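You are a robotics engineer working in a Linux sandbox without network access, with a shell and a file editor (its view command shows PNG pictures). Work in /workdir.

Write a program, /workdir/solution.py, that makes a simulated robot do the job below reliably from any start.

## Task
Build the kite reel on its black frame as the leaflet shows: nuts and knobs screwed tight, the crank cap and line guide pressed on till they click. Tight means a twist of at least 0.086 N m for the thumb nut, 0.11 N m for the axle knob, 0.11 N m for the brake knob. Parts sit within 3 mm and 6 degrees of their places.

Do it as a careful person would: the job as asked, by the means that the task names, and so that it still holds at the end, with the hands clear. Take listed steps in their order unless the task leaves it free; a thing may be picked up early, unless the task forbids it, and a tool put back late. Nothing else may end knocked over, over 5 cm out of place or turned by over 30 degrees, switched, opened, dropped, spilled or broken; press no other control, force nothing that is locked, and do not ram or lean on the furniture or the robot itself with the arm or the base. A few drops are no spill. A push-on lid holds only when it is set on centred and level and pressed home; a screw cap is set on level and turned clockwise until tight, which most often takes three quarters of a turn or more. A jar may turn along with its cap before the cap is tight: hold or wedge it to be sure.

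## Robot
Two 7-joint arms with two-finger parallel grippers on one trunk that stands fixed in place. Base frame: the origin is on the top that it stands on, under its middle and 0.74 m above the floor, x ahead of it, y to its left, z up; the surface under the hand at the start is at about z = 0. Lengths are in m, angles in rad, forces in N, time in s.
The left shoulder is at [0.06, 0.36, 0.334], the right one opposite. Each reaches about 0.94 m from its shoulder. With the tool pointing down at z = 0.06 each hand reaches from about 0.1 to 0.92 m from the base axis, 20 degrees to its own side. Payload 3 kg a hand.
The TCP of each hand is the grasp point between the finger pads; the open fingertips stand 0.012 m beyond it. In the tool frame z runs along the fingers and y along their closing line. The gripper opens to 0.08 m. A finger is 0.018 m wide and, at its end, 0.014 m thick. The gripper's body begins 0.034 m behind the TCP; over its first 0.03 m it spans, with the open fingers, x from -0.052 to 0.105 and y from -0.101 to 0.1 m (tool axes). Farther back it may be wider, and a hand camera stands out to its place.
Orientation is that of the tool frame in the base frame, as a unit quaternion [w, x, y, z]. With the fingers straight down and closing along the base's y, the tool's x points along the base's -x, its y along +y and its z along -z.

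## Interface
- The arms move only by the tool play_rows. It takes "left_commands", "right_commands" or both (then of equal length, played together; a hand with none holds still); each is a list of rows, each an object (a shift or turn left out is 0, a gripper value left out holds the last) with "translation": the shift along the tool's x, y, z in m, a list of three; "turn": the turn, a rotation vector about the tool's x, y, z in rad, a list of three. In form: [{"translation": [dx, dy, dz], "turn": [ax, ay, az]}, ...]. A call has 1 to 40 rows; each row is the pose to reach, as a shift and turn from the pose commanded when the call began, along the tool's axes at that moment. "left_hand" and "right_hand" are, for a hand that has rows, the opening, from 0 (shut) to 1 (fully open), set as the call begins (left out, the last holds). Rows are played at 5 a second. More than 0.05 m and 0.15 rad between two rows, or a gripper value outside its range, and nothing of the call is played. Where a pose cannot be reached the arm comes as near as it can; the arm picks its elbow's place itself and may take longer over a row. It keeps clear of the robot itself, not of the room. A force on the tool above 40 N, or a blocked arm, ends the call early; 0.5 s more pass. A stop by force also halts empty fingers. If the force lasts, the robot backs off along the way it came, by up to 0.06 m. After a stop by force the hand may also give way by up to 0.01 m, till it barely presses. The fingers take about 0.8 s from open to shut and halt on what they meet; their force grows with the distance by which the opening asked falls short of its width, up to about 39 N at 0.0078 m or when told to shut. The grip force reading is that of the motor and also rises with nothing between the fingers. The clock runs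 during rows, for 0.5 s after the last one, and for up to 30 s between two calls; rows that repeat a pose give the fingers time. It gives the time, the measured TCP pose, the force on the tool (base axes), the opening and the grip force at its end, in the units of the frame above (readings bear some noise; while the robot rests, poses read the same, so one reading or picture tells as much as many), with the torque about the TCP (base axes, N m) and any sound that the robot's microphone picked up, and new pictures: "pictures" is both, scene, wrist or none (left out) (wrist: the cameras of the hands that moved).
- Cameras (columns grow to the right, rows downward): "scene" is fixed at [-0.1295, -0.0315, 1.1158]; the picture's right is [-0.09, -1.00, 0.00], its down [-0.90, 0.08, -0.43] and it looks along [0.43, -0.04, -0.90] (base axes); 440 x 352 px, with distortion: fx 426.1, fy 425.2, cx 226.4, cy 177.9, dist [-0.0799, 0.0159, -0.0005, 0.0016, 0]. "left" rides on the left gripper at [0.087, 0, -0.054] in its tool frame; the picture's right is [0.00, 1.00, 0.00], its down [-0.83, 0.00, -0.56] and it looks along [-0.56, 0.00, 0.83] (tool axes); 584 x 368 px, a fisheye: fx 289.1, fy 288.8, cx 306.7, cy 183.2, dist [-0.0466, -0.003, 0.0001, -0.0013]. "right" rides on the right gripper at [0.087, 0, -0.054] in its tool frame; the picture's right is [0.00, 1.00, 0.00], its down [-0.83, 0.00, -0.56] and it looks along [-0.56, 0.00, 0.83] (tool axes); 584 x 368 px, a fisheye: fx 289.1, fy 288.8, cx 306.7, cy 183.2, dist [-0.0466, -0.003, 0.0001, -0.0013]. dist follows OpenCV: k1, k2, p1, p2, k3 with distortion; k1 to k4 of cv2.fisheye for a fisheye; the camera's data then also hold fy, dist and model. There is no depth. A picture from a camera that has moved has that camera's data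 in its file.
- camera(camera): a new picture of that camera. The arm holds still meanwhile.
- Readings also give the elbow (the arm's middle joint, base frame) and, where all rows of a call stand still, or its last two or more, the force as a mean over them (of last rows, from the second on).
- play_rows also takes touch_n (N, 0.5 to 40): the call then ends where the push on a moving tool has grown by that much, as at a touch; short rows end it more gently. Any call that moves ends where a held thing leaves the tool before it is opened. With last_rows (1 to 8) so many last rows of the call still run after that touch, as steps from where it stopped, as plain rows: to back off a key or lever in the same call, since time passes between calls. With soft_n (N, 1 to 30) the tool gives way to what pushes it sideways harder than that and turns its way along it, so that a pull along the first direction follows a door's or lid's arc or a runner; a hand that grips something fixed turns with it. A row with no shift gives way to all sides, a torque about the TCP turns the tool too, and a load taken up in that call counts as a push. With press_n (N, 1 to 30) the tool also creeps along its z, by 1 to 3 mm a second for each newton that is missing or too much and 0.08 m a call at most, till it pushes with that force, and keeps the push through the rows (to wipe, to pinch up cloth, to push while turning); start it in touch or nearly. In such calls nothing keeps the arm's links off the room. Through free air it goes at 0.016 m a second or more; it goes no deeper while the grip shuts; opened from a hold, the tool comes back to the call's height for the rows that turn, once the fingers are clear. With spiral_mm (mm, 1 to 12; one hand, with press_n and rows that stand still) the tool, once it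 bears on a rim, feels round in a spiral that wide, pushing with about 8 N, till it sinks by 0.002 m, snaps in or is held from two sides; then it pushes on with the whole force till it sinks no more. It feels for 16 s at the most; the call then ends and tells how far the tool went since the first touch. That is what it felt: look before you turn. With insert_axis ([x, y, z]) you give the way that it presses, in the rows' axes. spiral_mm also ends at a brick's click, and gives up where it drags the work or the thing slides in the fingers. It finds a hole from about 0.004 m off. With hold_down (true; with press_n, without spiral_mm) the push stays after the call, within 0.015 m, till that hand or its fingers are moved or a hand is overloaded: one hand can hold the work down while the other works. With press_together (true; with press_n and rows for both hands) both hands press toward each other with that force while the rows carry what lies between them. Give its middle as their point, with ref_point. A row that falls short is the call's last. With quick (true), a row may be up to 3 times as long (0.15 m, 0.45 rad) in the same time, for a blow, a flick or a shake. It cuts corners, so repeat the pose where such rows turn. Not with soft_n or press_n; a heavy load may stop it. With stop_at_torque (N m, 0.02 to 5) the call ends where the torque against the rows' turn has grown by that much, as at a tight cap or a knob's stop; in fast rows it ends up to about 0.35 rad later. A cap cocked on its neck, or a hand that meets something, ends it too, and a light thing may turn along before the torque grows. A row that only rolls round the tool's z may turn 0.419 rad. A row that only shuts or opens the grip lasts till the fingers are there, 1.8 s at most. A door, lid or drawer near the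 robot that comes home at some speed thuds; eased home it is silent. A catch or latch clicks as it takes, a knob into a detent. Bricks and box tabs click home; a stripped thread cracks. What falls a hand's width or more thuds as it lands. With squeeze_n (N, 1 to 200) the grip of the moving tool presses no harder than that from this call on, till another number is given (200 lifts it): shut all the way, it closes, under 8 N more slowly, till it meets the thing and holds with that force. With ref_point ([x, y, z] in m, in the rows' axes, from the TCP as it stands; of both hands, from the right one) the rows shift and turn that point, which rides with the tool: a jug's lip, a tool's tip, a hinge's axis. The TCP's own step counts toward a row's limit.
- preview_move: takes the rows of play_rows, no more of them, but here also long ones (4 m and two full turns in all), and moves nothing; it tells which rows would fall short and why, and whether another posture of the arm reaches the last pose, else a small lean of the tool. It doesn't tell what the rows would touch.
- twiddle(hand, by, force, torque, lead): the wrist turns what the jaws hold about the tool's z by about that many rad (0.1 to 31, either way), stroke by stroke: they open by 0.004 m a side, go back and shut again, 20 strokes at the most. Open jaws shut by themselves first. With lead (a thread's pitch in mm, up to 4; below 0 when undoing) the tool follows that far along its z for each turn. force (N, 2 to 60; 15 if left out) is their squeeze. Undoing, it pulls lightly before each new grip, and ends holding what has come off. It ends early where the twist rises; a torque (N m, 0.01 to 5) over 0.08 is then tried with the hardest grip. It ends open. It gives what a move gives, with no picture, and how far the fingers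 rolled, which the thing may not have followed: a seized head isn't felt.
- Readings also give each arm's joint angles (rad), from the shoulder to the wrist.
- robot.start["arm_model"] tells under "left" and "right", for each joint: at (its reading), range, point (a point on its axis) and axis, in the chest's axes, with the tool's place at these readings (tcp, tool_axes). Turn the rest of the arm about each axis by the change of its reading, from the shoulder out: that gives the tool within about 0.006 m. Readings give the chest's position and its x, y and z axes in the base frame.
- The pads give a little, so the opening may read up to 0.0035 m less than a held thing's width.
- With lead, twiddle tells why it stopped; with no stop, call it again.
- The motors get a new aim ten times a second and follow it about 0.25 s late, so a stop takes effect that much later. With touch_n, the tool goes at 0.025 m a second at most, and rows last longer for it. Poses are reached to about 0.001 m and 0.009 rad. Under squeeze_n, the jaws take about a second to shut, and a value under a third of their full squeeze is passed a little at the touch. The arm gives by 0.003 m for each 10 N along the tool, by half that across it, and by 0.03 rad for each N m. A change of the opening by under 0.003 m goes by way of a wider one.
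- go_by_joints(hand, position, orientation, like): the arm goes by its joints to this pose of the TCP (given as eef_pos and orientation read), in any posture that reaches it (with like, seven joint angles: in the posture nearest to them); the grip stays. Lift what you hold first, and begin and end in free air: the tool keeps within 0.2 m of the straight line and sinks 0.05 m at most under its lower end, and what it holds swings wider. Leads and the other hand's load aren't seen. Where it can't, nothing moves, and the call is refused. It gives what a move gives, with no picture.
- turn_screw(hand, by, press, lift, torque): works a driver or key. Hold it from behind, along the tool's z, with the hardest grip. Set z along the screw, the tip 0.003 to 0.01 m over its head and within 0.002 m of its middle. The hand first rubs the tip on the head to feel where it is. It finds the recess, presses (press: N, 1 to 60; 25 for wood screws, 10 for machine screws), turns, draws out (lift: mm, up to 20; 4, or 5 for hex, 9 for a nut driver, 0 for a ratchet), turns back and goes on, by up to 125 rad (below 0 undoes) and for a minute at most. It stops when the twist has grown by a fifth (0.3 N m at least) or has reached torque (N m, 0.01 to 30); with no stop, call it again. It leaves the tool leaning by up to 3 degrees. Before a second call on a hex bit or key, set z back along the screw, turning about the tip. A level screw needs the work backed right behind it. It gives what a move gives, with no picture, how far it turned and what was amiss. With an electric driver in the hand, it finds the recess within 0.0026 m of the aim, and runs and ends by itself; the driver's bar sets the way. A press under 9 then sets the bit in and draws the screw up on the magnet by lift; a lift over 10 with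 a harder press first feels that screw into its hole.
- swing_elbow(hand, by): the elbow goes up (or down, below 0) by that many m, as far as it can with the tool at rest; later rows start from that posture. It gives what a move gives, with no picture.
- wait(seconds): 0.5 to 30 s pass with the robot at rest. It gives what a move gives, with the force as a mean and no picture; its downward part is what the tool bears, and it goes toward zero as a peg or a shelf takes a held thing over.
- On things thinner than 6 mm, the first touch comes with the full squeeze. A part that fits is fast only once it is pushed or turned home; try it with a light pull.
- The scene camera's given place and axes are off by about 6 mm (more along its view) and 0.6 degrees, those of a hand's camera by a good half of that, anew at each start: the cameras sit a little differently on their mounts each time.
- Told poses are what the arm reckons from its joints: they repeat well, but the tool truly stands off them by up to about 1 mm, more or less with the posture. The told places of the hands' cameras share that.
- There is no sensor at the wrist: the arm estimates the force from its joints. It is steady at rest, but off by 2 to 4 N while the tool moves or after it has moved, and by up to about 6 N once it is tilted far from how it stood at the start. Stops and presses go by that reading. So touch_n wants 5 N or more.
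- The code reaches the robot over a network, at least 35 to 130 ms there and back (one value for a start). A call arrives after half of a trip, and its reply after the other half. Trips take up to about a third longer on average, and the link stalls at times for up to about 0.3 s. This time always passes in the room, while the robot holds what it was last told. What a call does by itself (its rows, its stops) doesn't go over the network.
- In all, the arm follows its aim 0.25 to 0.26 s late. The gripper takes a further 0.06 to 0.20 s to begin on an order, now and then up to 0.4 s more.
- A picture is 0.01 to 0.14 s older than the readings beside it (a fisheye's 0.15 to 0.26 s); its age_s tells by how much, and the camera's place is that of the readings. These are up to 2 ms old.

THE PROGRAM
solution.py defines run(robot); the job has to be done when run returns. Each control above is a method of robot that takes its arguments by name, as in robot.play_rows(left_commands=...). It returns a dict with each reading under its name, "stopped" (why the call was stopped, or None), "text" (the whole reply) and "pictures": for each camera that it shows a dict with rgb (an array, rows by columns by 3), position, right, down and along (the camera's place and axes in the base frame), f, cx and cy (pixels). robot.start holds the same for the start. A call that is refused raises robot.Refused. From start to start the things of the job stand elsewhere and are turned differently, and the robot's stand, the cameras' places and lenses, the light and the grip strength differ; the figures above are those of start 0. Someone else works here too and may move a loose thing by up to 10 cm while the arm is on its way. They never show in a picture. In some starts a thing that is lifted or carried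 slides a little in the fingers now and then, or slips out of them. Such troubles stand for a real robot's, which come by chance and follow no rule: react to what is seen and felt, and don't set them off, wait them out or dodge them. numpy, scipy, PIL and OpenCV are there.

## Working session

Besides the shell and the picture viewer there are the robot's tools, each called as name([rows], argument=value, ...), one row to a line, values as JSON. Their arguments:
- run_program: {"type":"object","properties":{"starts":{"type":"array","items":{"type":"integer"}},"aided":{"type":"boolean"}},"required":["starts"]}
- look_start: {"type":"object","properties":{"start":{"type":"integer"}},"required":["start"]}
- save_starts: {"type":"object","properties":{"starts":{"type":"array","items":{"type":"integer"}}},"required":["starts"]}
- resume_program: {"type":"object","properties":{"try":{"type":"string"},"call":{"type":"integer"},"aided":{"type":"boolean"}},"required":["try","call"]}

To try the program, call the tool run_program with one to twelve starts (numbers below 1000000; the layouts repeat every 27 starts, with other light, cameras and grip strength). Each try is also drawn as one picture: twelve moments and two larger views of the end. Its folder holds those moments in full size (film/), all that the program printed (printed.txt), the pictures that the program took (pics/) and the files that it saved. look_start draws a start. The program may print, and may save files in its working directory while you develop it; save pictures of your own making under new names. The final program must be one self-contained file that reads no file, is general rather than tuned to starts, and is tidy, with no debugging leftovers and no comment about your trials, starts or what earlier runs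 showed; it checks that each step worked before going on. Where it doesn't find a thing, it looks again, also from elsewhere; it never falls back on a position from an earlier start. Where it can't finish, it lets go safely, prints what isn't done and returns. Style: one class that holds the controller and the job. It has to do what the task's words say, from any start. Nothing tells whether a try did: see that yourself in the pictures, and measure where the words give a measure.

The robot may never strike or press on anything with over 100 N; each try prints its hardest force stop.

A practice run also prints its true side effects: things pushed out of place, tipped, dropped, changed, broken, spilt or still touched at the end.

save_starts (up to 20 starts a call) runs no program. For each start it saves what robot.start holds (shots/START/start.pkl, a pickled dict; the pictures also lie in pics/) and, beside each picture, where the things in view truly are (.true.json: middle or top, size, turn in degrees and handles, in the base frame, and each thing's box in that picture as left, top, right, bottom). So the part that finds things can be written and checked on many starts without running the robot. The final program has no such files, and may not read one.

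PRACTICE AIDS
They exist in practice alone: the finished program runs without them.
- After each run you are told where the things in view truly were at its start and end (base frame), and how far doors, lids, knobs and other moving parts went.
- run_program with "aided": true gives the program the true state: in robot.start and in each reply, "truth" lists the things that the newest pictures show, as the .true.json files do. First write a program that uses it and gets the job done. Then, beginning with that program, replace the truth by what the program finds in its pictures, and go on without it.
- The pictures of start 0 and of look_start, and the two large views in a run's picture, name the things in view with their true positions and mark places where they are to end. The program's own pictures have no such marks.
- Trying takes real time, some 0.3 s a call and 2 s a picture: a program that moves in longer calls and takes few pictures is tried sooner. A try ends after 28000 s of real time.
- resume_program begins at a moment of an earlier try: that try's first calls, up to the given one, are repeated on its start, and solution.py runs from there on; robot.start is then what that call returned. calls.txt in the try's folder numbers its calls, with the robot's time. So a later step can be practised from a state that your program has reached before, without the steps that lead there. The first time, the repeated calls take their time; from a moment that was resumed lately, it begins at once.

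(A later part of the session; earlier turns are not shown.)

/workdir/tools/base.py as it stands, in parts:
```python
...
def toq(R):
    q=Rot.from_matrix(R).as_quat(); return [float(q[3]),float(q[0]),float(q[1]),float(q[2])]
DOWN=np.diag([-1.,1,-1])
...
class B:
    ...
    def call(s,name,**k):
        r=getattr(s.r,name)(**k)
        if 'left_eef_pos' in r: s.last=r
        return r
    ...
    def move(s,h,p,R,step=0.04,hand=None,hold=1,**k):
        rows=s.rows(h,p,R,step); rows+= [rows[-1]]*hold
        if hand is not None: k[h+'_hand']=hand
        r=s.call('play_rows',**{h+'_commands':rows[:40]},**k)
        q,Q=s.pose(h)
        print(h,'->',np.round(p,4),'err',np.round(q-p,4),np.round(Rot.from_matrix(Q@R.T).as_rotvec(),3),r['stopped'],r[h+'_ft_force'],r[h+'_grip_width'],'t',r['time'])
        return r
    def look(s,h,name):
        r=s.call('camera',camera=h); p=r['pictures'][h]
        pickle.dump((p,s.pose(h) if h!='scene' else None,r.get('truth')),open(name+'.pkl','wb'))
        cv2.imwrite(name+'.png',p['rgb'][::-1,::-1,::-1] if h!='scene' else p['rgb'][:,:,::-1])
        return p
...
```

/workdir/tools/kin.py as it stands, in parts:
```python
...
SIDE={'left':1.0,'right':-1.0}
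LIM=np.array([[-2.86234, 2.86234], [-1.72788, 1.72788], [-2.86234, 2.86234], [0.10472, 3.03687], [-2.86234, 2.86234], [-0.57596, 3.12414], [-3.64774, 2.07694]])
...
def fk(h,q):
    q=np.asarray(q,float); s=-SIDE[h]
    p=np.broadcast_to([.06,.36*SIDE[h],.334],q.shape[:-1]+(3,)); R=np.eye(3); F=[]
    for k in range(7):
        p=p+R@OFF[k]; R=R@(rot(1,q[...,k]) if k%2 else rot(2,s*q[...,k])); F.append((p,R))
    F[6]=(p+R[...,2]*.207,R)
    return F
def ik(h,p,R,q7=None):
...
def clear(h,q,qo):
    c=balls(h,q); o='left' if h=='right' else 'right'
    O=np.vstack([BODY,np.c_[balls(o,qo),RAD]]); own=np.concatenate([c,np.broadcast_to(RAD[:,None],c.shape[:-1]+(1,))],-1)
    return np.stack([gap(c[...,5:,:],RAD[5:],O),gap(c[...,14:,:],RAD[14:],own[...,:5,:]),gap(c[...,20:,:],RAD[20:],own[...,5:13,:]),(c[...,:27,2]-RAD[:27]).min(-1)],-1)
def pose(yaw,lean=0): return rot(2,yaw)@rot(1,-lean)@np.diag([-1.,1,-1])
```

run_program(starts=[0])

```text
start 0: the program ran to its end; ended at 36 s after 130 calls; force stops 0; side effects: none; picture: runs/006_start0/film.png
truly, at the start (base frame, m): reel spacer middle [0.451, -0.102, 0.005], turned -179.0 degrees; studded flange middle [0.429, 0.158, 0.022], turned -86.0 degrees; line spool middle [0.254, 0.297, 0.013], turned -49.0 degrees; crank flange middle [0.42, -0.374, 0.023], turned 40.0 degrees; ball bearing middle [0.445, 0.366, 0.004], turned -153.0 degrees; ball bearing middle [0.497, -0.064, 0.004], turned 21.0 degrees; crank grip middle [0.244, -0.064, 0.017], turned -37.0 degrees; thumb nut middle [0.25, -0.182, 0.009], turned 112.0 degrees; thumb nut middle [0.408, -0.221, 0.009], turned -7.0 degrees; thumb nut middle [0.409, -0.514, 0.009], turned -22.0 degrees; axle knob middle [0.527, -0.573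, 0.01], turned -166.0 degrees; brake knob middle [0.332, -0.597, 0.011], turned -93.0 degrees; crank cap middle [0.224, 0.156, 0.006], turned 74.0 degrees; line guide middle [0.228, -0.108, 0.02], turned 159.0 degrees; leaflet middle [0.646, -0.096, 0.133], turned -90.0 degrees; reel frame middle [0.335, -0.107, 0.048], turned -90.0 degrees
truly, at the end (base frame, m): reel spacer middle [0.451, -0.102, 0.005], turned -179.0 degrees; studded flange middle [0.429, 0.158, 0.022], turned -86.0 degrees; line spool middle [0.254, 0.297, 0.013], turned -49.0 degrees; crank flange middle [0.42, -0.374, 0.023], turned 40.0 degrees; ball bearing middle [0.445, 0.366, 0.004], turned -153.0 degrees; ball bearing middle [0.497, -0.064, 0.004], turned 21.0 degrees; crank grip middle [0.244, -0.064, 0.017], turned -37.0 degrees; thumb nut middle [0.25, -0.182, 0.009], turned 112.0 degrees; thumb nut middle [0.408, -0.221, 0.009], turned -7.0 degrees; thumb nut middle [0.409, -0.514, 0.009], turned -22.0 degrees; axle knob middle [0.527, -0.573, 0.01], turned -166.0 degrees; brake knob middle [0.332, -0.597, 0.011], turned -93.0 degrees; crank cap middle [0.224, 0.156, 0.006], turned 74.0 degrees; line guide middle [0.228, -0.108, 0.02], turned 159.0 degrees; leaflet middle [0.646, -0.096, 0.133], turned -90.0 degrees
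. 360. 140.] no  0.4
right [0.065, 0.241, 0.013] 2.0 0.25 50 [ 12. 344. 125.] no  by [0.471, 0.209, 0.0] rad ab 0.4
right [0.065, 0.241, 0.013] 2.0 0.5 169 [ 17. 330. 121.] no  by [0.244, 0.105, 0.0] rad ab 0.5
right [0.065, 0.241, 0.013] 5.14 0 25 [-36. 358. 131.] no  0.4
right [0.065, 0.241, 0.013] 5.14 -0.3 66 [-28. 355. 118.] no  0.4
right [0.065, 0.241, 0.013] 5.14 -0.6 180 [ -6. 310. 135.] no  by [0.471, 0.209, 0.0] rad ab 0.4
right [0.065, 0.241, 0.013] 5.14 -0.85 115 [ 17. 308. 140.] no  by [0.244, 0.105, 0.0] rad ab 0.4
right [-1.1  -0.3   0.    2.2   0.    1.24 -0.3 ] [-1.101, -0.297, 0.002, 2.197, 0.002, 1.243, -0.302] 30.0 None [ 0.001  -0.     -0.0001]
left [0.3  0.   0.   2.2  0.   0.94 0.3 ] [0.15, 0.002, 0.152, 2.199, -0.003, 0.942, 0.304] 33.2 None [-0.0004 -0.0005 -0.0005]
left [0.065, 0.241, 0.013] 1.2 0 24 [-16.   9. 142.] no  0.5
left [0.065, 0.241, 0.013] 1.2 0.25 68 [ -7.  83. 126.] no  by [0.471, 0.209, 0.087] rad  0.3
left [0.065, 0.241, 0.013] 1.2 0.5 51 [  0. 124. 113.] no  by [0.227, 0.087, 0.087] rad  0.3
left [0.065, 0.241, 0.013] 4.34 0 22 [-34.   8. 128.] no  0.3
left [0.065, 0.241, 0.013] 4.34 -0.3 70 [-27.  76. 128.] no  0.3
left [0.065, 0.241, 0.013] 4.34 -0.6 25 [ -5.  68. 134.] no  by [0.454, 0.157, 0.209] rad  0.3
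left [0.065, 0.241, 0.013] 4.34 -0.85 49 [ -3. 116. 128.] no  by [0.122, 0.332, 0.384] rad  0.4
left [0.065, 0.241, 0.013] 1.6 0 25 [ -4.   5. 143.] no  0.3
left [0.065, 0.241, 0.013] 1.6 0.25 79 [ 12.  86. 140.] no  by [0.367, 0.367, 0.087] rad  0.3
left [0.065, 0.241, 0.013] 1.6 0.5 50 [ 16. 127. 114.] no  by [0.175, 0.175, 0.087] rad  0.3
left [0.065, 0.241, 0.013] 4.74 0 12 [-53.  10. 123.] no  0.3
left [0.065, 0.241, 0.013] 4.74 -0.3 68 [-38.  96. 119.] no  0.3
left [0.065, 0.241, 0.013] 4.74 -0.6 31 [-10.  67. 118.] no  by [0.367, 0.314, 0.209] rad  0.3
left [0.065, 0.241, 0.013] 4.74 -0.85 50 [  9. 137. 140.] no  by [0.175, 0.122, 0.14] rad a 0.4
left [0.065, 0.241, 0.013] 2.0 0 24 [ -3.  13. 144.] no  0.3
left [0.065, 0.241, 0.013] 2.0 0.25 73 [ 12.  83. 138.] no  by [0.471, 0.227, 0.0] rad ab 0.3
left [0.065, 0.241, 0.013] 2.0 0.5 51 [ 17. 140. 131.] no  by [0.244, 0.105, 0.0] rad ab 0.3
left [0.065, 0.241, 0.013] 5.14 0 18 [-36.   9. 139.] no  0.3
left [0.065, 0.241, 0.013] 5.14 -0.3 71 [-28.  90. 120.] no  0.3
left [0.065, 0.241, 0.013] 5.14 -0.6 38 [ -6.  71. 104.] no  by [0.471, 0.227, 0.0] rad ab 0.3
left [0.065, 0.241, 0.013] 5.14 -0.85 51 [ 17. 115. 134.] no  by [0.122, 0.192, 0.14] rad a 0.4
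```

```bash
cd /workdir; f=$(ls -d runs/*|tail -1); head -30 $f/printed.txt | cut -c1-200; tail -n +24 $f/printed.txt | awk '{ $2=$3=$4=""; print}' | cut -c1-70 | paste - - 
```

```text
right [-1.1  -0.3   0.    2.2   0.    1.24 -0.3 ] [-1.107, -0.298, 0.003, 2.199, 0.003, 1.239, -0.302] 2.2 None [-0.0006 -0.0005 -0.0004]
time: 2.2
left_eef_pos: [0.5451, -0.0467, 0.3302]
left_orientation: [0.0, 0.0, 1.0, 0.0]
left_ft_force: [0.3, 2.2, 0.7]
left_ft_torque: [-0.17, 0.02, 0.07]
left_grip_width: 0.0799
left_finger_force: 0.1
left_joint angles: [0.639, 0.26, 0.065, 1.731, -0.017, 1.152, 0.71]
left_elbow: [0.186, 0.26, 0.6179]
right_eef_pos: [0.2698, -0.7739, 0.4069]
right_orientation: [0.001, 0.39, 0.921, 0.001]
right_ft_force: [1.1, 0.3, 0.0]
right_ft_torque: [0.15, 0.24, 0.13]
right_grip_width: 0.0799
right_finger_force: 0.3
right_joint angles: [-1.107, -0.298, 0.003, 2.199, 0.003, 1.239, -0.302]
right_elbow: [0.0538, -0.347, 0.6599]
chest position: [-0.0001, 0.0, 0.3339]
chest axes: [[1.0, -0.0001, 0.0], [0.0001, 1.0, 0.0], [0.0, 0.0, 1.0]]
right [-1.1  -0.3   0.    2.2   0.    1.24 -0.3 ] [-1.105, -0.3, 0.003, 2.201, 0.002, 1.239, -0.302] 3.0 None [-0.0002 -0.0003 -0.0005]
left [0.3  0.   0.   2.2  0.   0.94 0.3 ] [0.389, 0.002, -0.089, 2.197, 0.0, 0.942, 0.302] 5.3 None [-0.0004 -0.0007 -0.0002]
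left [0.03, -0.247, 0.013] -2.4 0 44 [-41. 367. 139.] no  0.7
left [0.03, -0.247, 0.013] -2.4 0.25 49 [-27. 357. 146.] no  0.5
left [0.03, -0.247, 0.013] -2.4 0.5 93 [-12. 353. 144.] no  0.5
left [0.03, -0.247, 0.013] 0.74 0 32 [-41. 364. 141.] no  0.4
left [0.03, -0.247, 0.013] 0.74 -0.3 35 [-24. 353. 140.] no  0.5
left [0.03, -0.247, 0.013] 0.74 -0.6 112 [ -7. 304. 126.] no  0.5
left [0.03, -0.247, 0.013] 0.74 -0.85 156 [ -2. 305. 119.] no  0.5
left [0.03, -0.247, 0.013] -2 0 40 [-15. 364. 139.] no  0.5
left    -2.4 0.25 49 [-27. 357. 146.] no 0.5	left    -2.4 0.5 93 [-12. 353. 144.] no 0.5
left    0.74 0 32 [-41. 364. 141.] no 0.4	left    0.74 -0.3 35 [-24. 353. 140.] no 0.5
left    0.74 -0.6 112 [ -7. 304. 126.] no 0.5	left    0.74 -0.85 156 [ -2. 305. 119.] no 0.5
left    -2 0 40 [-15. 364. 139.] no 0.5	left    -2 0.25 49 [ 1. 348. 142.] no 0.5
left    -2 0.5 176 [ 6. 309. 131.] no by [-0.471, 0.209, 0.0] rad a 0.	left    1.14 0 24 [-49. 364. 138.] no 0.4
left    1.14 -0.3 64 [-25. 348. 138.] no 0.5	left    1.14 -0.6 175 [ 0. 308. 138.] no by [-0.471, 0.209, 0.0] rad a
left    1.14 -0.85 94 [ 9. 311. 129.] no by [-0.244, 0.105, 0.0] rad a	left    -1.6 0 43 [ -8. 363. 128.] no 0.4
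left    -1.6 0.25 54 [ -5. 350. 125.] no by [-0.524, 0.017, 0.0] rad a	left    -1.6 0.5 154 [ -3. 340. 131.] no by [-0.192, -0.157, 0.087] ra
left    1.54 0 36 [-44. 363. 127.] no 0.5	left    1.54 -0.3 66 [-35. 303. 111.] no 0.6
left    1.54 -0.6 129 [-10. 318. 143.] no 0.6	left    1.54 -0.85 70 [ -0. 291. 140.] no by [-0.175, 0.122, -0.14] ra
left    -1.2 0 44 [-21. 360. 126.] no 0.4	left    -1.2 0.25 47 [-16. 351. 123.] no by [-0.489, -0.192, 0.0] rad 
left    -1.2 0.5 159 [-15. 351. 128.] no 0.4	left    1.94 0 40 [-53. 363. 121.] no 0.4
left    1.94 -0.3 68 [-40. 304. 113.] no 0.5	left    1.94 -0.6 178 [-14. 313. 136.] no 0.5
left    1.94 -0.85 112 [-12. 307. 124.] no by [-0.122, -0.175, 0.14] r	right    2.2 0. 1.24 -0.3 ] [-1.105, -0.3, 0.003, 2.201, 0.002, 1.239,
left    2.2 0. 0.94 0.3 ] [0.389, 0.002, -0.089, 2.199, 0.0, 0.942, 0.	left    2.7 0 103 [-20. 187. 143.] OK 0.5
left    2.7 0.25 75 [ -8. 242. 113.] OK 0.4	left    2.7 0.5 43 [ 6. 212. 127.] OK 0.4
left    5.84 0 109 [-20. 213. 125.] OK 0.1	left    5.84 -0.3 63 [-17. 216. 131.] OK 0.1
left    5.84 -0.6 48 [-17. 204. 120.] OK 0.1	left    5.84 -0.85 44 [ -7. 245. 116.] OK 0.1
left    3.1 0 91 [-21. 223. 117.] OK 0.4	left    3.1 0.25 100 [ -7. 232. 115.] OK 0.4
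left    3.1 0.5 66 [ 9. 245. 111.] OK 0.3	left    6.24 0 97 [-51. 223. 117.] no by [-0.524, 0.017, 0.0] rad a 0.
left    6.24 -0.3 94 [-38. 227. 131.] no by [-0.175, 0.192, 0.052] rad	left    6.24 -0.6 46 [-31. 166. 123.] OK 0.2
left    6.24 -0.85 45 [-11. 225. 128.] OK 0.1	left    3.6 0 101 [-21. 222. 128.] OK 0.1
left    3.6 0.25 132 [ -7. 188. 123.] OK 0.1	left    3.6 0.5 116 [ 9. 192. 131.] OK 0.2
left    6.74 0 99 [-46. 216. 114.] no by [-0.227, 0.471, 0.0] rad a 0.	left    6.74 -0.3 141 [-36. 187. 127.] no by [-0.244, 0.087, 0.052] ra
left    6.74 -0.6 102 [-36. 200. 118.] OK 0.1	left    6.74 -0.85 89 [-12. 148. 82.] OK 0.1
left    2.2 0. 1.24 -0.3 ] [-1.107, -0.3, 0.005, 2.201, 0.0, 1.241, -0	right    2.2 0. 0.94 0.3 ] [0.141, 0.0, 0.159, 2.201, -0.002, 0.939, 0
right    1.2 0 16 [-31. 4. 130.] no 0.3	right    1.2 0.25 57 [-15. 56. 141.] no 0.3
right    1.2 0.5 58 [ -1. 109. 113.] no 0.3	right    4.34 0 17 [-31. 3. 140.] no 0.3
right    4.34 -0.3 53 [-12. 61. 133.] no 0.3	right    4.34 -0.6 32 [ 0. 120. 125.] no 0.3
right    4.34 -0.85 49 [ 2. 92. 143.] no by [0.489, -0.192, 0.0] rad a	right    1.6 0 17 [ -6. 5. 141.] no 0.3
right    1.6 0.25 63 [ 9. 67. 131.] no by [0.367, 0.367, 0.087] rad 0.	right    1.6 0.5 51 [ 11. 108. 131.] no by [0.175, 0.175, 0.087] rad 0
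right    4.74 0 16 [-30. 12. 135.] no 0.3	right    4.74 -0.3 66 [-24. 80. 132.] no 0.3
right    4.74 -0.6 36 [ -4. 60. 136.] no by [0.367, 0.314, 0.209] rad 	right    4.74 -0.85 51 [ 14. 105. 123.] no by [0.175, 0.122, 0.14] rad
right    2.0 0 17 [ -7. 13. 126.] no 0.3	right    2.0 0.25 79 [ 10. 83. 121.] no by [0.192, 0.471, 0.087] rad 0
right    2.0 0.5 50 [ 23. 125. 113.] no by [0.105, 0.227, 0.087] rad 0	right    5.14 0 10 [-56. 10. 138.] no 0.3
right    5.14 -0.3 67 [-39. 82. 131.] no 0.3	right    5.14 -0.6 36 [-11. 64. 112.] no by [0.209, 0.436, 0.209] rad 
right    5.14 -0.85 56 [ 15. 115. 103.] no by [0.122, 0.192, 0.14] rad	right    2.4 0 16 [ -7. 4. 124.] no 0.3
right    2.4 0.25 76 [ 9. 77. 120.] no by [0.349, 0.384, 0.0] rad ab 0	right    2.4 0.5 45 [ 18. 125. 115.] no by [0.0, 0.244, 0.087] rad ab 
right    5.54 0 12 [-47. 3. 139.] no 0.3	right    5.54 -0.3 67 [-34. 96. 132.] no 0.3
right    5.54 -0.6 28 [ -9. 64. 109.] no by [0.349, 0.384, 0.0] rad ab	right    5.54 -0.85 56 [ 15. 107. 129.] no by [0.035, 0.227, 0.14] rad
left    2.2 0. 1.24 -0.3 ] [-1.105, -0.3, 0.003, 2.201, 0.002, 1.241, 	right    2.2 0. 0.94 0.3 ] [0.141, 0.0, 0.159, 2.201, 0.0, 0.939, 0.29
right    1.2 0 41 [-16. 365. 140.] no 0.4	right    1.2 0.25 55 [ -7. 354. 143.] no by [0.471, 0.192, 0.087] rad 
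right    1.2 0.5 171 [ 0. 340. 123.] no by [0.227, 0.087, 0.087] rad 0	right    4.34 0 40 [-34. 363. 141.] no 0.4
right    4.34 -0.3 75 [-27. 302. 123.] no 0.4	right    4.34 -0.6 167 [ -5. 333. 122.] no 0.4
right    4.34 -0.85 84 [ -3. 329. 127.] no 0.4	right    1.6 0 41 [ -4. 358. 143.] no 0.5
right    1.6 0.25 61 [ 12. 346. 144.] no by [0.524, 0.017, 0.0] rad ab	right    1.6 0.5 154 [ 16. 300. 122.] no by [0.175, 0.175, 0.087] rad 
right    4.74 0 33 [-53. 358. 140.] no 0.5	right    4.74 -0.3 66 [-38. 302. 117.] no 0.5
right    4.74 -0.6 126 [-10. 309. 124.] no by [0.367, 0.314, 0.209] ra	right    4.74 -0.85 67 [ 9. 283. 136.] no by [0.175, 0.122, 0.14] rad 
right    2.0 0 40 [ -3. 360. 140.] no 0.4	right    2.0 0.25 50 [ 12. 344. 125.] no by [0.471, 0.209, 0.0] rad ab
right    2.0 0.5 169 [ 17. 330. 121.] no by [0.244, 0.105, 0.0] rad ab	right    5.14 0 25 [-36. 358. 131.] no 0.4
right    5.14 -0.3 66 [-28. 355. 118.] no 0.4	right    5.14 -0.6 180 [ -6. 310. 135.] no by [0.471, 0.209, 0.0] rad 
right    5.14 -0.85 115 [ 17. 308. 140.] no by [0.244, 0.105, 0.0] rad	right    2.2 0. 1.24 -0.3 ] [-1.101, -0.297, 0.002, 2.197, 0.002, 1.24
left    2.2 0. 0.94 0.3 ] [0.15, 0.002, 0.152, 2.199, -0.003, 0.942, 0	left    1.2 0 24 [-16. 9. 142.] no 0.5
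left    1.2 0.25 68 [ -7. 83. 126.] no by [0.471, 0.209, 0.087] rad 0.	left    1.2 0.5 51 [ 0. 124. 113.] no by [0.227, 0.087, 0.087] rad 0.3
left    4.34 0 22 [-34. 8. 128.] no 0.3	left    4.34 -0.3 70 [-27. 76. 128.] no 0.3
left    4.34 -0.6 25 [ -5. 68. 134.] no by [0.454, 0.157, 0.209] rad 0	left    4.34 -0.85 49 [ -3. 116. 128.] no by [0.122, 0.332, 0.384] rad
left    1.6 0 25 [ -4. 5. 143.] no 0.3	left    1.6 0.25 79 [ 12. 86. 140.] no by [0.367, 0.367, 0.087] rad 0.
left    1.6 0.5 50 [ 16. 127. 114.] no by [0.175, 0.175, 0.087] rad 0.	left    4.74 0 12 [-53. 10. 123.] no 0.3
left    4.74 -0.3 68 [-38. 96. 119.] no 0.3	left    4.74 -0.6 31 [-10. 67. 118.] no by [0.367, 0.314, 0.209] rad 0
left    4.74 -0.85 50 [ 9. 137. 140.] no by [0.175, 0.122, 0.14] rad a	left    2.0 0 24 [ -3. 13. 144.] no 0.3
left    2.0 0.25 73 [ 12. 83. 138.] no by [0.471, 0.227, 0.0] rad ab 0	left    2.0 0.5 51 [ 17. 140. 131.] no by [0.244, 0.105, 0.0] rad ab 0
left    5.14 0 18 [-36. 9. 139.] no 0.3	left    5.14 -0.3 71 [-28. 90. 120.] no 0.3
left    5.14 -0.6 38 [ -6. 71. 104.] no by [0.471, 0.227, 0.0] rad ab 	left    5.14 -0.85 51 [ 17. 115. 134.] no by [0.122, 0.192, 0.14] rad 
```

```bash
cd /workdir; cat tools/base.py tools/kin.py > solution.py; cat >> solution.py <<'E'
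import time,re
def run(robot):
    b=B(robot); log=[]
    park=np.array([-1.1,-.3,0,2.2,0,1.24,-.3])
    def gj(h,q):
        p,R=fk(h,q)[6]
        return b.call('go_by_joints',hand=h,position=p.tolist(),orientation=toq(R),like=list(map(float,q)))
    def prev(h,Ps,R):
        p0,R0=b.pose(h)
        return robot.preview_move(**{h+'_commands':[{'translation':(R0.T@(p-p0)).tolist(),'turn':Rot.from_matrix(R0.T@R).as_rotvec().tolist()} for p in Ps]})['text']
    gj('right',park); h='left'
    out=open('map.txt','w')
    for opening in (1.0,0.4):
      b.call('play_rows',left_commands=[{}],left_hand=opening)
      for az in (1.57,1.85,1.1):
        d=np.array([np.cos(az),np.sin(az),0]); C=np.array([.06,-.36,0])
        for flip,leans in ((0,(0,.3,.5,.6,.75)),(1,(0,-.3,-.6,-.75,-.85,-1.0,-1.2))):
            yaw=az+np.pi*(1-flip)
            Q=ik(h,np.array([.27,-.13,.25]),pose(yaw,leans[2])); Q=Q[np.argmin(np.abs(Q-[.9,.4,0,1.8,0,1,0])@[1,1,1,1,1,1,.1])]; gj(h,Q)
            for l in leans:
              row=[]
              for z in (.016,.03,.2):
                if z>.02 and (opening<1 or az!=1.57): continue
                t=prev(h,[C+d*.2+[.12,0,z],C+d*.2+[0,0,z],C+[0,0,z]],pose(yaw,l))
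                m=re.search(r'row (\d): (.*?); short by ([\d.]+) m and ([\d.]+)',t)
                row.append((m[1],m[2][-9:],m[3],m[4]) if m else t)
              print(opening,az,flip,l,*[' '.join(r)+' |' for r in row],file=out)
E
```

```text
(no output)
```

run_program(starts=[0])

```text
start 0: the program ran to its end; ended at 71 s after 111 calls; force stops 0; side effects: none; picture: runs/007_start0/film.png
truly, at the start (base frame, m): reel spacer middle [0.451, -0.102, 0.005], turned -179.0 degrees; studded flange middle [0.429, 0.158, 0.022], turned -86.0 degrees; line spool middle [0.254, 0.297, 0.013], turned -49.0 degrees; crank flange middle [0.42, -0.374, 0.023], turned 40.0 degrees; ball bearing middle [0.445, 0.366, 0.004], turned -153.0 degrees; ball bearing middle [0.497, -0.064, 0.004], turned 21.0 degrees; crank grip middle [0.244, -0.064, 0.017], turned -37.0 degrees; thumb nut middle [0.25, -0.182, 0.009], turned 112.0 degrees; thumb nut middle [0.408, -0.221, 0.009], turned -7.0 degrees; thumb nut middle [0.409, -0.514, 0.009], turned -22.0 degrees; axle knob middle [0.527, -0.573, 0.01], turned -166.0 degrees; brake knob middle [0.332, -0.597, 0.011], turned -93.0 degrees; crank cap middle [0.224, 0.156, 0.006], turned 74.0 degrees; line guide middle [0.228, -0.108, 0.02], turned 159.0 degrees; leaflet middle [0.646, -0.096, 0.133], turned -90.0 degrees; reel frame middle [0.335, -0.107, 0.048], turned -90.0 degrees
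truly, at the end (base frame, m): reel spacer middle [0.451, -0.102, 0.005], turned -179.0 degrees; studded flange middle [0.429, 0.158, 0.022], turned -86.0 degrees; line spool middle [0.254, 0.297, 0.013], turned -49.0 degrees; crank flange middle [0.42, -0.374, 0.023], turned 40.0 degrees; ball bearing middle [0.445, 0.366, 0.004], turned -153.0 degrees; ball bearing middle [0.497, -0.064, 0.004], turned 21.0 degrees; crank grip middle [0.244, -0.064, 0.017], turned -37.0 degrees; thumb nut middle [0.25, -0.182, 0.009], turned 112.0 degrees; thumb nut middle [0.408, -0.221, 0.009], turned -7.0 degrees; thumb nut middle [0.409, -0.514, 0.009], turned -22.0 degrees; axle knob middle [0.527, -0.573, 0.01], turned -166.0 degrees; brake knob middle [0.332, -0.597, 0.011], turned -93.0 degrees; crank cap middle [0.224, 0.156, 0.006], turned 74.0 degrees; line guide middle [0.228, -0.108, 0.02], turned 159.0 degrees; reel frame middle [0.335, -0.107, 0.048], turned -90.0 degrees; leaflet middle [0.646, -0.096, 0.133], turned -90.0 degrees
```

```bash
cd /workdir; f=$(ls -d runs/*|tail -1); head -12 $f/map.txt; tail -n +13 $f/map.txt | paste - - -
```

```text
1.0 1.57 0 0 2 ot's body 0.01 0.0 | 2 ot's body 0.011 0.0 | 3 other arm 0.152 0.0 |
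1.0 1.57 0 0.3 2 ot's body 0.039 0.0 | 2 ot's body 0.039 0.0 | 2 ot's body 0.035 0.0 |
1.0 1.57 0 0.5 3 ot's body 0.126 0.0 | 3 other arm 0.127 0.0 | 2 ot's body 0.04 0.0 |
1.0 1.57 0 0.6 3 ot's body 0.12 0.0 | 3 ot's body 0.12 0.0 | 2 ot's body 0.032 0.0 |
1.0 1.57 0 0.75 2 ot's body 0.03 0.0 | 2 ot's body 0.024 0.0 | 3 other arm 0.077 0.0 |
1.0 1.57 1 0 1 ot's body 0.057 0.14 | 1 ot's body 0.057 0.14 | 1 ot's body 0.045 0.262 |
1.0 1.57 1 -0.3 2 ot's body 0.028 0.0 | 2 ot's body 0.029 0.0 | 1 ot's body 0.012 0.035 |
1.0 1.57 1 -0.6 3 ot's body 0.154 0.0 | 3 ot's body 0.154 0.0 | 2 ot's body 0.027 0.0 |
1.0 1.57 1 -0.75 2 ot's body 0.033 0.0 | 2 ot's body 0.026 0.0 | 3 other arm 0.124 0.0 |
1.0 1.57 1 -0.85 2 ot's body 0.059 0.0 | 2 ot's body 0.053 0.0 | 3 other arm 0.115 0.0 |
1.0 1.57 1 -1.0 2 shoulder) 0.095 0.0 | 2 shoulder) 0.09 0.017 | 2 ot's body 0.019 0.0 |
1.0 1.57 1 -1.2 2 ot's body 0.069 0.0 | 2 ot's body 0.068 0.0 | 2 shoulder) 0.055 0.0 |
1.0 1.85 0 0 2 ot's body 0.03 0.0 |	1.0 1.85 0 0.3 2 ot's body 0.05 0.0 |	1.0 1.85 0 0.5 2 ot's body 0.09 0.0 |
1.0 1.85 0 0.6 1 ot's body 0.056 0.017 |	1.0 1.85 0 0.75 1 ot's body 0.056 0.052 |	1.0 1.85 1 0 1 shoulder) 0.068 0.175 |
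1.0 1.85 1 -0.3 2 ot's body 0.03 0.0 |	1.0 1.85 1 -0.6 2 ot's body 0.058 0.0 |	1.0 1.85 1 -0.75 2 ot's body 0.081 0.0 |
1.0 1.85 1 -0.85 2 ot's body 0.091 0.0 |	1.0 1.85 1 -1.0 1 shoulder) 0.035 0.052 |	1.0 1.85 1 -1.2 1 shoulder) 0.097 0.209 |
1.0 1.1 0 0 3 ot's body 0.158 0.0 |	1.0 1.1 0 0.3 3 ot's body 0.142 0.0 |	1.0 1.1 0 0.5 3 ot's body 0.13 0.0 |
1.0 1.1 0 0.6 3 ot's body 0.123 0.0 |	1.0 1.1 0 0.75 3 ot's body 0.113 0.0 |	1.0 1.1 1 0 2 ot's body 0.031 0.0 |
1.0 1.1 1 -0.3 3 ot's body 0.19 0.0 |	1.0 1.1 1 -0.6 3 ot's body 0.158 0.0 |	1.0 1.1 1 -0.75 3 ot's body 0.143 0.0 |
1.0 1.1 1 -0.85 3 ot's body 0.133 0.0 |	1.0 1.1 1 -1.0 3 ot's body 0.116 0.0 |	1.0 1.1 1 -1.2 3 ot's body 0.095 0.0 |
0.4 1.57 0 0 2 ot's body 0.011 0.0 |	0.4 1.57 0 0.3 2 ot's body 0.039 0.0 |	0.4 1.57 0 0.5 3 ot's body 0.128 0.0 |
0.4 1.57 0 0.6 3 ot's body 0.12 0.0 |	0.4 1.57 0 0.75 2 ot's body 0.033 0.0 |	0.4 1.57 1 0 1 ot's body 0.058 0.14 |
0.4 1.57 1 -0.3 2 ot's body 0.028 0.0 |	0.4 1.57 1 -0.6 3 ot's body 0.155 0.0 |	0.4 1.57 1 -0.75 2 ot's body 0.034 0.0 |
0.4 1.57 1 -0.85 2 ot's body 0.061 0.0 |	0.4 1.57 1 -1.0 2 shoulder) 0.096 0.0 |	0.4 1.57 1 -1.2 2 ot's body 0.07 0.0 |
0.4 1.85 0 0 2 ot's body 0.03 0.0 |	0.4 1.85 0 0.3 2 ot's body 0.045 0.0 |	0.4 1.85 0 0.5 2 ot's body 0.09 0.0 |
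0.4 1.85 0 0.6 1 ot's body 0.056 0.017 |	0.4 1.85 0 0.75 1 ot's body 0.056 0.052 |	0.4 1.85 1 0 1 shoulder) 0.069 0.157 |
0.4 1.85 1 -0.3 2 ot's body 0.039 0.0 |	0.4 1.85 1 -0.6 2 ot's body 0.058 0.0 |	0.4 1.85 1 -0.75 2 ot's body 0.083 0.0 |
0.4 1.85 1 -0.85 2 ot's body 0.093 0.0 |	0.4 1.85 1 -1.0 1 shoulder) 0.038 0.052 |	0.4 1.85 1 -1.2 1 shoulder) 0.097 0.209 |
0.4 1.1 0 0 3 ot's body 0.158 0.0 |	0.4 1.1 0 0.3 3 ot's body 0.143 0.0 |	0.4 1.1 0 0.5 3 ot's body 0.13 0.0 |
0.4 1.1 0 0.6 3 ot's body 0.124 0.0 |	0.4 1.1 0 0.75 3 ot's body 0.113 0.0 |	0.4 1.1 1 0 2 ot's body 0.029 0.0 |
0.4 1.1 1 -0.3 3 ot's body 0.189 0.0 |	0.4 1.1 1 -0.6 3 ot's body 0.156 0.0 |	0.4 1.1 1 -0.75 3 ot's body 0.141 0.0 |
0.4 1.1 1 -0.85 3 ot's body 0.131 0.0 |	0.4 1.1 1 -1.0 3 ot's body 0.116 0.0 |	0.4 1.1 1 -1.2 3 ot's body 0.094 0.0 |
```

```bash
cd /workdir; cat tools/base.py tools/kin.py > solution.py; cat >> solution.py <<'E'
def run(robot):
    b=B(robot)
    park=np.array([-1.1,-.3,0,2.2,0,1.24,-.3])
    T={t['name']:t for t in robot.start['truth']}
    def gq(h,q):
        p,R=fk(h,q)[6]
        return b.call('go_by_joints',hand=h,position=p.tolist(),orientation=toq(R),like=list(map(float,q)))
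    def gj(h,p,R):
        p=np.array(p,float); Q=ik(h,p,R,np.arange(LIM[6,0],LIM[6,1],.02))
        m=np.minimum(Q-LIM[:,0],LIM[:,1]-Q).min(1)
        c=np.abs(Q[:,2])+np.abs(Q[:,4])+10*np.maximum(0,.2-m)+50*np.maximum(0,.04-clear(h,Q,park).min(1))
        try: return gq(h,Q[c.argmin()])
        except robot.Refused as e: print('REFUSED',h,p,e)
    for h in SIDE:
        p,R=b.pose(h); b.move(h,[p[0],p[1],.36],R)
    for h in sorted(SIDE,key=lambda h:-SIDE[h]*b.pose(h)[0][1]): gq(h,park)
    for h,s in SIDE.items():
        for i,(x,y,yaw) in enumerate([(.36,.58,0),(.33,.08,0),(.36,.10,np.pi),(.46,.36,np.pi),(.33,.64,np.pi)]):
            gj(h,[x,y*s,.33],pose(yaw)); b.look(h,f'sv_{h}_{i}')
            T.update({t['name']:t for t in b.last['truth']})
        gq(h,park)
    A=np.array(T['reel frame']['centre'])*[1,1,0]+[0,.047,0]
    for h,s in SIDE.items():
        gj(h,A+[0,0,.25],pose(0))
        for i,(d,yaw,l) in enumerate([((0,0,.19),0,0),((0.02,0,.12),0,0),((0,0,.125),-s*np.pi/2,0),((0,0,.17),-s*np.pi/2,0),((0,0,.125),np.pi,0),((0,0,.17),np.pi,0),((0,0,.17),s*np.pi/2,0),((0,0,.125),s*np.pi/2,0),((0.01,0,.14),0,-.4),((0.02,0.09,.1),0,0)]):
            gj(h,A+d,pose(yaw,l)); b.look(h,f'cal_{h}_{i}')
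        # servo test
        tgt=A+[0,0,.16]; gj(h,tgt,pose(0)); 
        for k in range(4):
            print(h,'err',np.round((b.pose(h)[0]-tgt)*1000,1),np.round(Rot.from_matrix(b.pose(h)[1]@DOWN.T).as_rotvec()*1000))
            e=DOWN.T@(tgt-b.pose(h)[0]); b.call('play_rows',**{h+'_commands':[{'translation':e.tolist()}]*2})
        for k in range(5):
            b.call('play_rows',**{h+'_commands':[{'translation':[0,0,.005]},{'translation':[0,0,.01]}]})
            print(h,'down',np.round((b.pose(h)[0]-tgt)*1000,1),np.round(Rot.from_matrix(b.pose(h)[1]@DOWN.T).as_rotvec()*1000),b.last[h+'_ft_force'],b.last[h+'_joint angles'])
        b.move(h,A+[0,0,.3],DOWN); gq(h,park)
E
```

```text
(no output)
```

run_program(starts=[0,13,18], aided=true)

```text
start 0: the program ran to its end; ended at 146 s after 92 calls; force stops 0; side effects: none; picture: runs/008_start0/film.png
truly, at the start (base frame, m): reel spacer middle [0.451, -0.102, 0.005], turned -179.0 degrees; studded flange middle [0.429, 0.158, 0.022], turned -86.0 degrees; line spool middle [0.254, 0.297, 0.013], turned -49.0 degrees; crank flange middle [0.42, -0.374, 0.023], turned 40.0 degrees; ball bearing middle [0.445, 0.366, 0.004], turned -153.0 degrees; ball bearing middle [0.497, -0.064, 0.004], turned 21.0 degrees; crank grip middle [0.244, -0.064, 0.017], turned -37.0 degrees; thumb nut middle [0.25, -0.182, 0.009], turned 112.0 degrees; thumb nut middle [0.408, -0.221, 0.009], turned -7.0 degrees; thumb nut middle [0.409, -0.514, 0.009], turned -22.0 degrees; axle knob middle [0.527, -0.573, 0.01], turned -166.0 degrees; brake knob middle [0.332, -0.597, 0.011], turned -93.0 degrees; crank cap middle [0.224, 0.156, 0.006], turned 74.0 degrees; line guide middle [0.228, -0.108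, 0.02], turned 159.0 degrees; leaflet middle [0.646, -0.096, 0.133], turned -90.0 degrees; reel frame middle [0.335, -0.107, 0.048], turned -90.0 degrees
truly, at the end (base frame, m): reel spacer middle [0.451, -0.102, 0.005], turned -179.0 degrees; studded flange middle [0.429, 0.158, 0.022], turned -86.0 degrees; line spool middle [0.254, 0.297, 0.013], turned -49.0 degrees; crank flange middle [0.42, -0.374, 0.023], turned 40.0 degrees; ball bearing middle [0.445, 0.366, 0.004], turned -153.0 degrees; ball bearing middle [0.497, -0.064, 0.004], turned 21.0 degrees; crank grip middle [0.244, -0.064, 0.017], turned -37.0 degrees; thumb nut middle [0.25, -0.182, 0.009], turned 112.0 degrees; thumb nut middle [0.408, -0.221, 0.009], turned -7.0 degrees; thumb nut middle [0.409, -0.514, 0.009], turned -22.0 degrees; axle knob middle [0.527, -0.573, 0.01], turned -166.0 degrees; brake knob middle [0.332, -0.597, 0.011], turned -93.0 degrees; crank cap middle [0.224, 0.156, 0.006], turned 74.0 degrees; line guide middle [0.228, -0.108, 0.02], turned 159.0 degrees
left -> [ 0.5451 -0.0466  0.36  ] err [-0.0004 -0.0003  0.0003] [0. 0. 0.] None [1.2, 2.3, 1.0] 0.0799 t 1.0
right -> [ 0.4458 -0.4675  0.36  ] err [ 0.0004 -0.0001  0.0003] [0. 0. 0.] None [-0.2, -0.3, -0.9] 0.0799 t 2.4
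left err [-0.6  0.3  0.5] [0. 2. 2.]
left err [ 0.7 -0.1 -0.4] [-2.  4.  2.]
left err [-0.2  0.  -0.1] [-2.  4.  2.]
left err [-0.2  0.  -0.2] [-2.  4.  2.]
left down [ 0.3 -0.1 -9.6] [-2.  4.  2.] [0.6, 0.7, 2.6] [0.941, 0.166, 0.047, 2.391, -0.009, 0.586, 0.997]
left down [  0.6  -0.3 -20.3] [-2.  4.  2.] [0.9, 0.6, 2.6] [0.941, 0.192, 0.047, 2.391, -0.01, 0.56, 0.998]
left down [  0.5  -0.5 -29.6] [-2.  4.  2.] [2.6, 2.3, 3.6] [0.941, 0.213, 0.047, 2.393, -0.014, 0.536, 1.0]
left down [  0.4  -0.1 -39.5] [-2.  4.  2.] [0.8, 0.2, 2.8] [0.941, 0.237, 0.047, 2.393, -0.016, 0.513, 1.002]
left down [  0.3   0.1 -49.6] [-2.  4.  2.] [0.2, 1.2, 3.0] [0.941, 0.262, 0.047, 2.391, -0.019, 0.489, 1.004]
left -> [ 0.335 -0.06   0.3  ] err [-0.0012 -0.0003 -0.0001] [ 0.004 -0.002  0.002] None [0.8, -0.1, 2.1] 0.0799 t 94.7
right err [0.4 0.  0.4] [ 2. -2.  0.]
right err [-0.7  0.3  0.2] [-2.  0.  0.]
right err [ 0.2  0.3 -1. ] [-2.  0.  0.]
right err [ 0.1 -0.9  0. ] [-2.  0.  0.]
right down [ 0.1  0.4 -9.5] [-2.  0.  0.] [-0.5, -1.4, 2.4] [0.794, -0.063, 0.037, 2.702, 0.002, 0.503, 0.829]
right down [ -0.1   0.3 -20. ] [-2.  0.  0.] [-0.1, -0.8, 2.3] [0.792, -0.031, 0.037, 2.704, 0.0, 0.471, 0.831]
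right down [  0.2   0.7 -29.5] [-2.  0.  0.] [0.4, -0.8, 1.7] [0.791, -0.002, 0.038, 2.704, -0.003, 0.442, 0.833]
right down [  0.1   0.4 -39.8] [-2.  0.  0.] [-0.5, -1.4, 1.1] [0.791, 0.03, 0.038, 2.705, -0.005, 0.408, 0.834]
right down [ -0.3   0.5 -49.3] [-2.  0.  0.] [0.3, -1.3, 1.4] [0.789, 0.061, 0.04, 2.704, -0.01, 0.379, 0.838]
right -> [ 0.335 -0.06   0.3  ] err [ 0.     -0.0012 -0.0002] [-0.002  0.     0.   ] None [0.6, -2.2, 0.0] 0.0799 t 142.1

start 13: the program ran to its end; ended at 138 s after 92 calls; force stops 0; side effects: none; picture: runs/008_start13/film.png
truly, at the start (base frame, m): reel spacer middle [0.206, -0.261, 0.005], turned -92.0 degrees; studded flange middle [0.389, 0.047, 0.022], turned -98.0 degrees; line spool middle [0.395, 0.275, 0.013], turned 8.0 degrees; crank flange middle [0.431, -0.486, 0.023], turned 179.0 degrees; ball bearing middle [0.164, 0.087, 0.004], turned -51.0 degrees; ball bearing middle [0.369, -0.599, 0.004], turned -118.0 degrees; crank grip middle [0.238, 0.149, 0.017], turned -54.0 degrees; thumb nut middle [0.402, -0.275, 0.009], turned 12.0 degrees; thumb nut middle [0.311, -0.614, 0.009], turned -60.0 degrees; thumb nut middle [0.161, -0.156, 0.009], turned 17.0 degrees; axle knob middle [0.421, -0.593, 0.01], turned -81.0 degrees; brake knob middle [0.122, -0.46, 0.011], turned -130.0 degrees; crank cap middle [0.068, 0.19, 0.006], turned -150.0 degrees; line guide middle [0.44, -0.089, 0.02], turned 39.0 degrees; leaflet middle [0.594, -0.079, 0.133], turned -88.0 degrees; reel frame middle [0.335, -0.207, 0.048], turned -90.0 degrees
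truly, at the end (base frame, m): reel spacer middle [0.206, -0.261, 0.005], turned -92.0 degrees; studded flange middle [0.389, 0.047, 0.022], turned -98.0 degrees; line spool middle [0.395, 0.275, 0.013], turned 8.0 degrees; crank flange middle [0.431, -0.486, 0.023], turned 179.0 degrees; ball bearing middle [0.164, 0.087, 0.004], turned -51.0 degrees; ball bearing middle [0.369, -0.599, 0.004], turned -118.0 degrees; crank grip middle [0.238, 0.149, 0.017], turned -54.0 degrees; thumb nut middle [0.402, -0.275, 0.009], turned 12.0 degrees; thumb nut middle [0.311, -0.614, 0.009], turned -60.0 degrees; thumb nut middle [0.161, -0.156, 0.009], turned 17.0 degrees; axle knob middle [0.421, -0.593, 0.01], turned -81.0 degrees; brake knob middle [0.122, -0.46, 0.011], turned -130.0 degrees; crank cap middle [0.068, 0.19, 0.006], turned -150.0 degrees; line guide middle [0.44, -0.089, 0.02], turned 39.0 degrees
left -> [ 0.55   -0.1032  0.36  ] err [-0.0002  0.0002  0.0001] [0. 0. 0.] None [-1.0, -0.9, -0.1] 0.08 t 1.2
right -> [ 0.3664 -0.5526  0.36  ] err [-0.0003 -0.0007  0.0001] [ 0.002 -0.002  0.   ] None [1.1, -0.7, 0.3] 0.08 t 2.5
left err [-0.7 -0.2 -0.2] [ 4.  0. -2.]
left err [ 0.9 -0.  -0.2] [ 0.  0. -2.]
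left err [-0.2  0.2 -0.1] [ 0.  0. -2.]
left err [-0.1  0.1  0.7] [ 0.  0. -2.]
left down [  0.   -0.1 -10.4] [ 0.  0. -2.] [-0.7, -2.4, 2.0] [1.04, 0.37, 0.044, 2.077, -0.024, 0.696, 1.1]
left down [  0.   -0.1 -19.9] [ 0.  0. -2.] [-0.4, -2.6, 2.1] [1.04, 0.389, 0.044, 2.077, -0.026, 0.677, 1.101]
left down [  0.1  -0.6 -30.4] [ 0.  0. -2.] [-1.2, -2.3, 2.1] [1.04, 0.41, 0.044, 2.077, -0.028, 0.656, 1.103]
left down [  0.   -0.3 -40.6] [ 0.  0. -2.] [-0.6, -2.6, 2.2] [1.04, 0.429, 0.044, 2.079, -0.03, 0.635, 1.103]
left down [ -0.2  -0.  -50.5] [ 0.  0. -2.] [0.5, -3.3, 1.6] [1.042, 0.45, 0.044, 2.077, -0.031, 0.616, 1.105]
left -> [ 0.335 -0.16   0.3  ] err [0.0004 0.0002 0.0009] [ 0.     0.    -0.002] None [-1.3, 0.6, 1.7] 0.08 t 92.3
right err [ 0.  -0.3 -0.4] [ 0. -2. -2.]
right err [ 0.1 -0.1  0.5] [-2. -2.  0.]
right err [ 0.1 -0.1  0.4] [-2.  0.  0.]
right err [ 0.3  0.7 -0.6] [-2. -2.  0.]
right down [-0.3 -0.3 -9.6] [-2.  0.  0.] [1.6, -0.5, 1.2] [0.62, -0.25, 0.01, 2.915, 0.002, 0.478, 0.63]
right down [ -0.3  -0.3 -20.2] [-2.  0.  0.] [1.4, 0.1, -0.7] [0.618, -0.211, 0.012, 2.916, 0.002, 0.436, 0.63]
right down [ -0.6  -0.3 -30.4] [-2.  0.  0.] [1.5, -1.2, 0.2] [0.618, -0.173, 0.014, 2.918, 0.002, 0.396, 0.63]
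right down [ -0.7  -0.6 -39.5] [-2.  0.  0.] [0.7, -0.1, 0.3] [0.616, -0.134, 0.014, 2.916, 0.0, 0.36, 0.63]
right down [ -0.5  -0.3 -50.4] [-2.  0.  0.] [1.2, -1.0, -0.2] [0.614, -0.089, 0.016, 2.915, -0.002, 0.316, 0.632]
right -> [ 0.335 -0.16   0.3  ] err [-0.0007 -0.0001  0.0006] [0.004 0.    0.   ] None [2.3, -1.4, 0.8] 0.08 t 134.5

start 18: the program ran to its end; ended at 151 s after 92 calls; force stops 0; side effects: none; picture: runs/008_start18/film.png
truly, at the start (base frame, m): reel spacer middle [0.065, 0.241, 0.005], turned -22.0 degrees; studded flange middle [0.277, 0.241, 0.022], turned -95.0 degrees; line spool middle [0.221, 0.429, 0.013], turned 46.0 degrees; crank flange middle [0.26, -0.32, 0.023], turned -120.0 degrees; ball bearing middle [0.13, -0.068, 0.004], turned 62.0 degrees; ball bearing middle [0.174, -0.088, 0.004], turned 98.0 degrees; crank grip middle [0.176, -0.015, 0.017], turned 126.0 degrees; thumb nut middle [0.442, -0.282, 0.009], turned -95.0 degrees; thumb nut middle [0.071, -0.093, 0.009], turned -163.0 degrees; thumb nut middle [0.052, -0.244, 0.009], turned -18.0 degrees; brake knob middle [0.336, -0.147, 0.011], turned 38.0 degrees; crank cap middle [0.141, 0.032, 0.006], turned -57.0 degrees; line guide middle [0.032, 0.154, 0.02], turned -5.0 degrees; leaflet middle [0.511, -0.006, 0.133], turned -92.0 degrees; reel frame middle [0.235, -0.057, 0.048], turned -90.0 degrees
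truly, at the end (base frame, m): reel spacer middle [0.065, 0.241, 0.005], turned -22.0 degrees; studded flange middle [0.277, 0.241, 0.022], turned -95.0 degrees; line spool middle [0.221, 0.429, 0.013], turned 46.0 degrees; crank flange middle [0.26, -0.32, 0.023], turned -120.0 degrees; ball bearing middle [0.13, -0.068, 0.004], turned 62.0 degrees; ball bearing middle [0.174, -0.088, 0.004], turned 98.0 degrees; crank grip middle [0.176, -0.015, 0.017], turned 126.0 degrees; thumb nut middle [0.442, -0.282, 0.009], turned -95.0 degrees; thumb nut middle [0.071, -0.093, 0.009], turned -163.0 degrees; thumb nut middle [0.052, -0.244, 0.009], turned -18.0 degrees; axle knob middle [0.126, -0.479, 0.01], turned -90.0 degrees; brake knob middle [0.336, -0.147, 0.011], turned 38.0 degrees; crank cap middle [0.141, 0.032, 0.006], turned -57.0 degrees; line guide middle [0.032, 0.154, 0.02], turned -5.0 degrees
left -> [ 0.4845 -0.027   0.36  ] err [-0.0005  0.0002  0.0003] [0. 0. 0.] None [0.4, -1.2, -1.1] 0.08 t 1.4
right -> [ 0.4451 -0.3789  0.36  ] err [ 0.0006 -0.0003  0.0005] [0. 0. 0.] None [-2.0, 1.5, -1.2] 0.08 t 2.8
left err [-0.5 -0.3 -0.2] [4. 0. 2.]
left err [0.5 0.  0.6] [2. 0. 0.]
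left err [ 0.7 -0.1 -0.5] [2. 0. 0.]
left err [-0.5  0.1  0.3] [2. 0. 0.]
left down [ -0.5   0.  -10.4] [2. 2. 0.] [-1.6, -0.9, -0.4] [1.114, -0.056, 0.017, 2.697, 0.002, 0.503, 1.129]
left down [ -0.5  -0.2 -20.3] [2. 2. 0.] [-1.6, -0.9, 1.1] [1.112, -0.026, 0.019, 2.698, 0.002, 0.471, 1.129]
left down [ -0.6  -0.2 -30.3] [2. 2. 0.] [-1.9, -0.8, -0.2] [1.11, 0.005, 0.021, 2.698, 0.0, 0.44, 1.131]
left down [ -0.5   0.4 -39.9] [2. 2. 0.] [-3.0, -1.3, -0.5] [1.108, 0.033, 0.021, 2.7, -0.002, 0.408, 1.131]
left down [ -0.6   0.3 -50.6] [2. 2. 2.] [-1.4, -0.8, 1.6] [1.107, 0.068, 0.023, 2.7, -0.003, 0.375, 1.133]
left -> [ 0.235 -0.01   0.3  ] err [0.0002 0.001  0.    ] [-0.004 -0.004  0.   ] None [-2.2, -0.2, 0.7] 0.08 t 100.3
right err [-0.2  0.  -0.5] [2. 2. 2.]
right err [-0.1  0.   0.4] [0. 2. 2.]
right err [-0.1  0.   0.4] [0. 2. 2.]
right err [ 0.5  0.3 -0.3] [0. 2. 2.]
right down [ -0.2   0.1 -10.6] [0. 2. 2.] [-1.0, 0.4, 0.0] [1.101, -0.101, 0.005, 2.754, 0.005, 0.49, 1.101]
right down [ -0.3  -0.1 -20.4] [0. 2. 2.] [-0.9, -0.3, -1.2] [1.1, -0.07, 0.007, 2.756, 0.005, 0.457, 1.101]
right down [  0.   -0.8 -30. ] [0. 2. 2.] [-0.1, 0.1, -1.3] [1.098, -0.04, 0.009, 2.758, 0.005, 0.426, 1.1]
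right down [  0.   -0.8 -39.8] [0. 2. 2.] [0.2, 2.7, -1.2] [1.096, -0.007, 0.01, 2.758, 0.005, 0.393, 1.1]
right down [ -0.1  -0.3 -49.8] [0. 2. 2.] [-2.0, 1.3, 1.1] [1.094, 0.026, 0.012, 2.756, 0.003, 0.36, 1.101]
right -> [ 0.235 -0.01   0.3  ] err [-0.0005 -0.0003  0.0003] [0.    0.002 0.002] None [0.0, 1.4, -2.4] 0.08 t 146.3
```

```bash
cd /workdir; ls runs; grep REFUSED runs/*/printed.txt | cut -c1-250
```

```text
002_start1
004_start0
005_start0
006_start0
007_start0
008_start0
008_start13
008_start18
```

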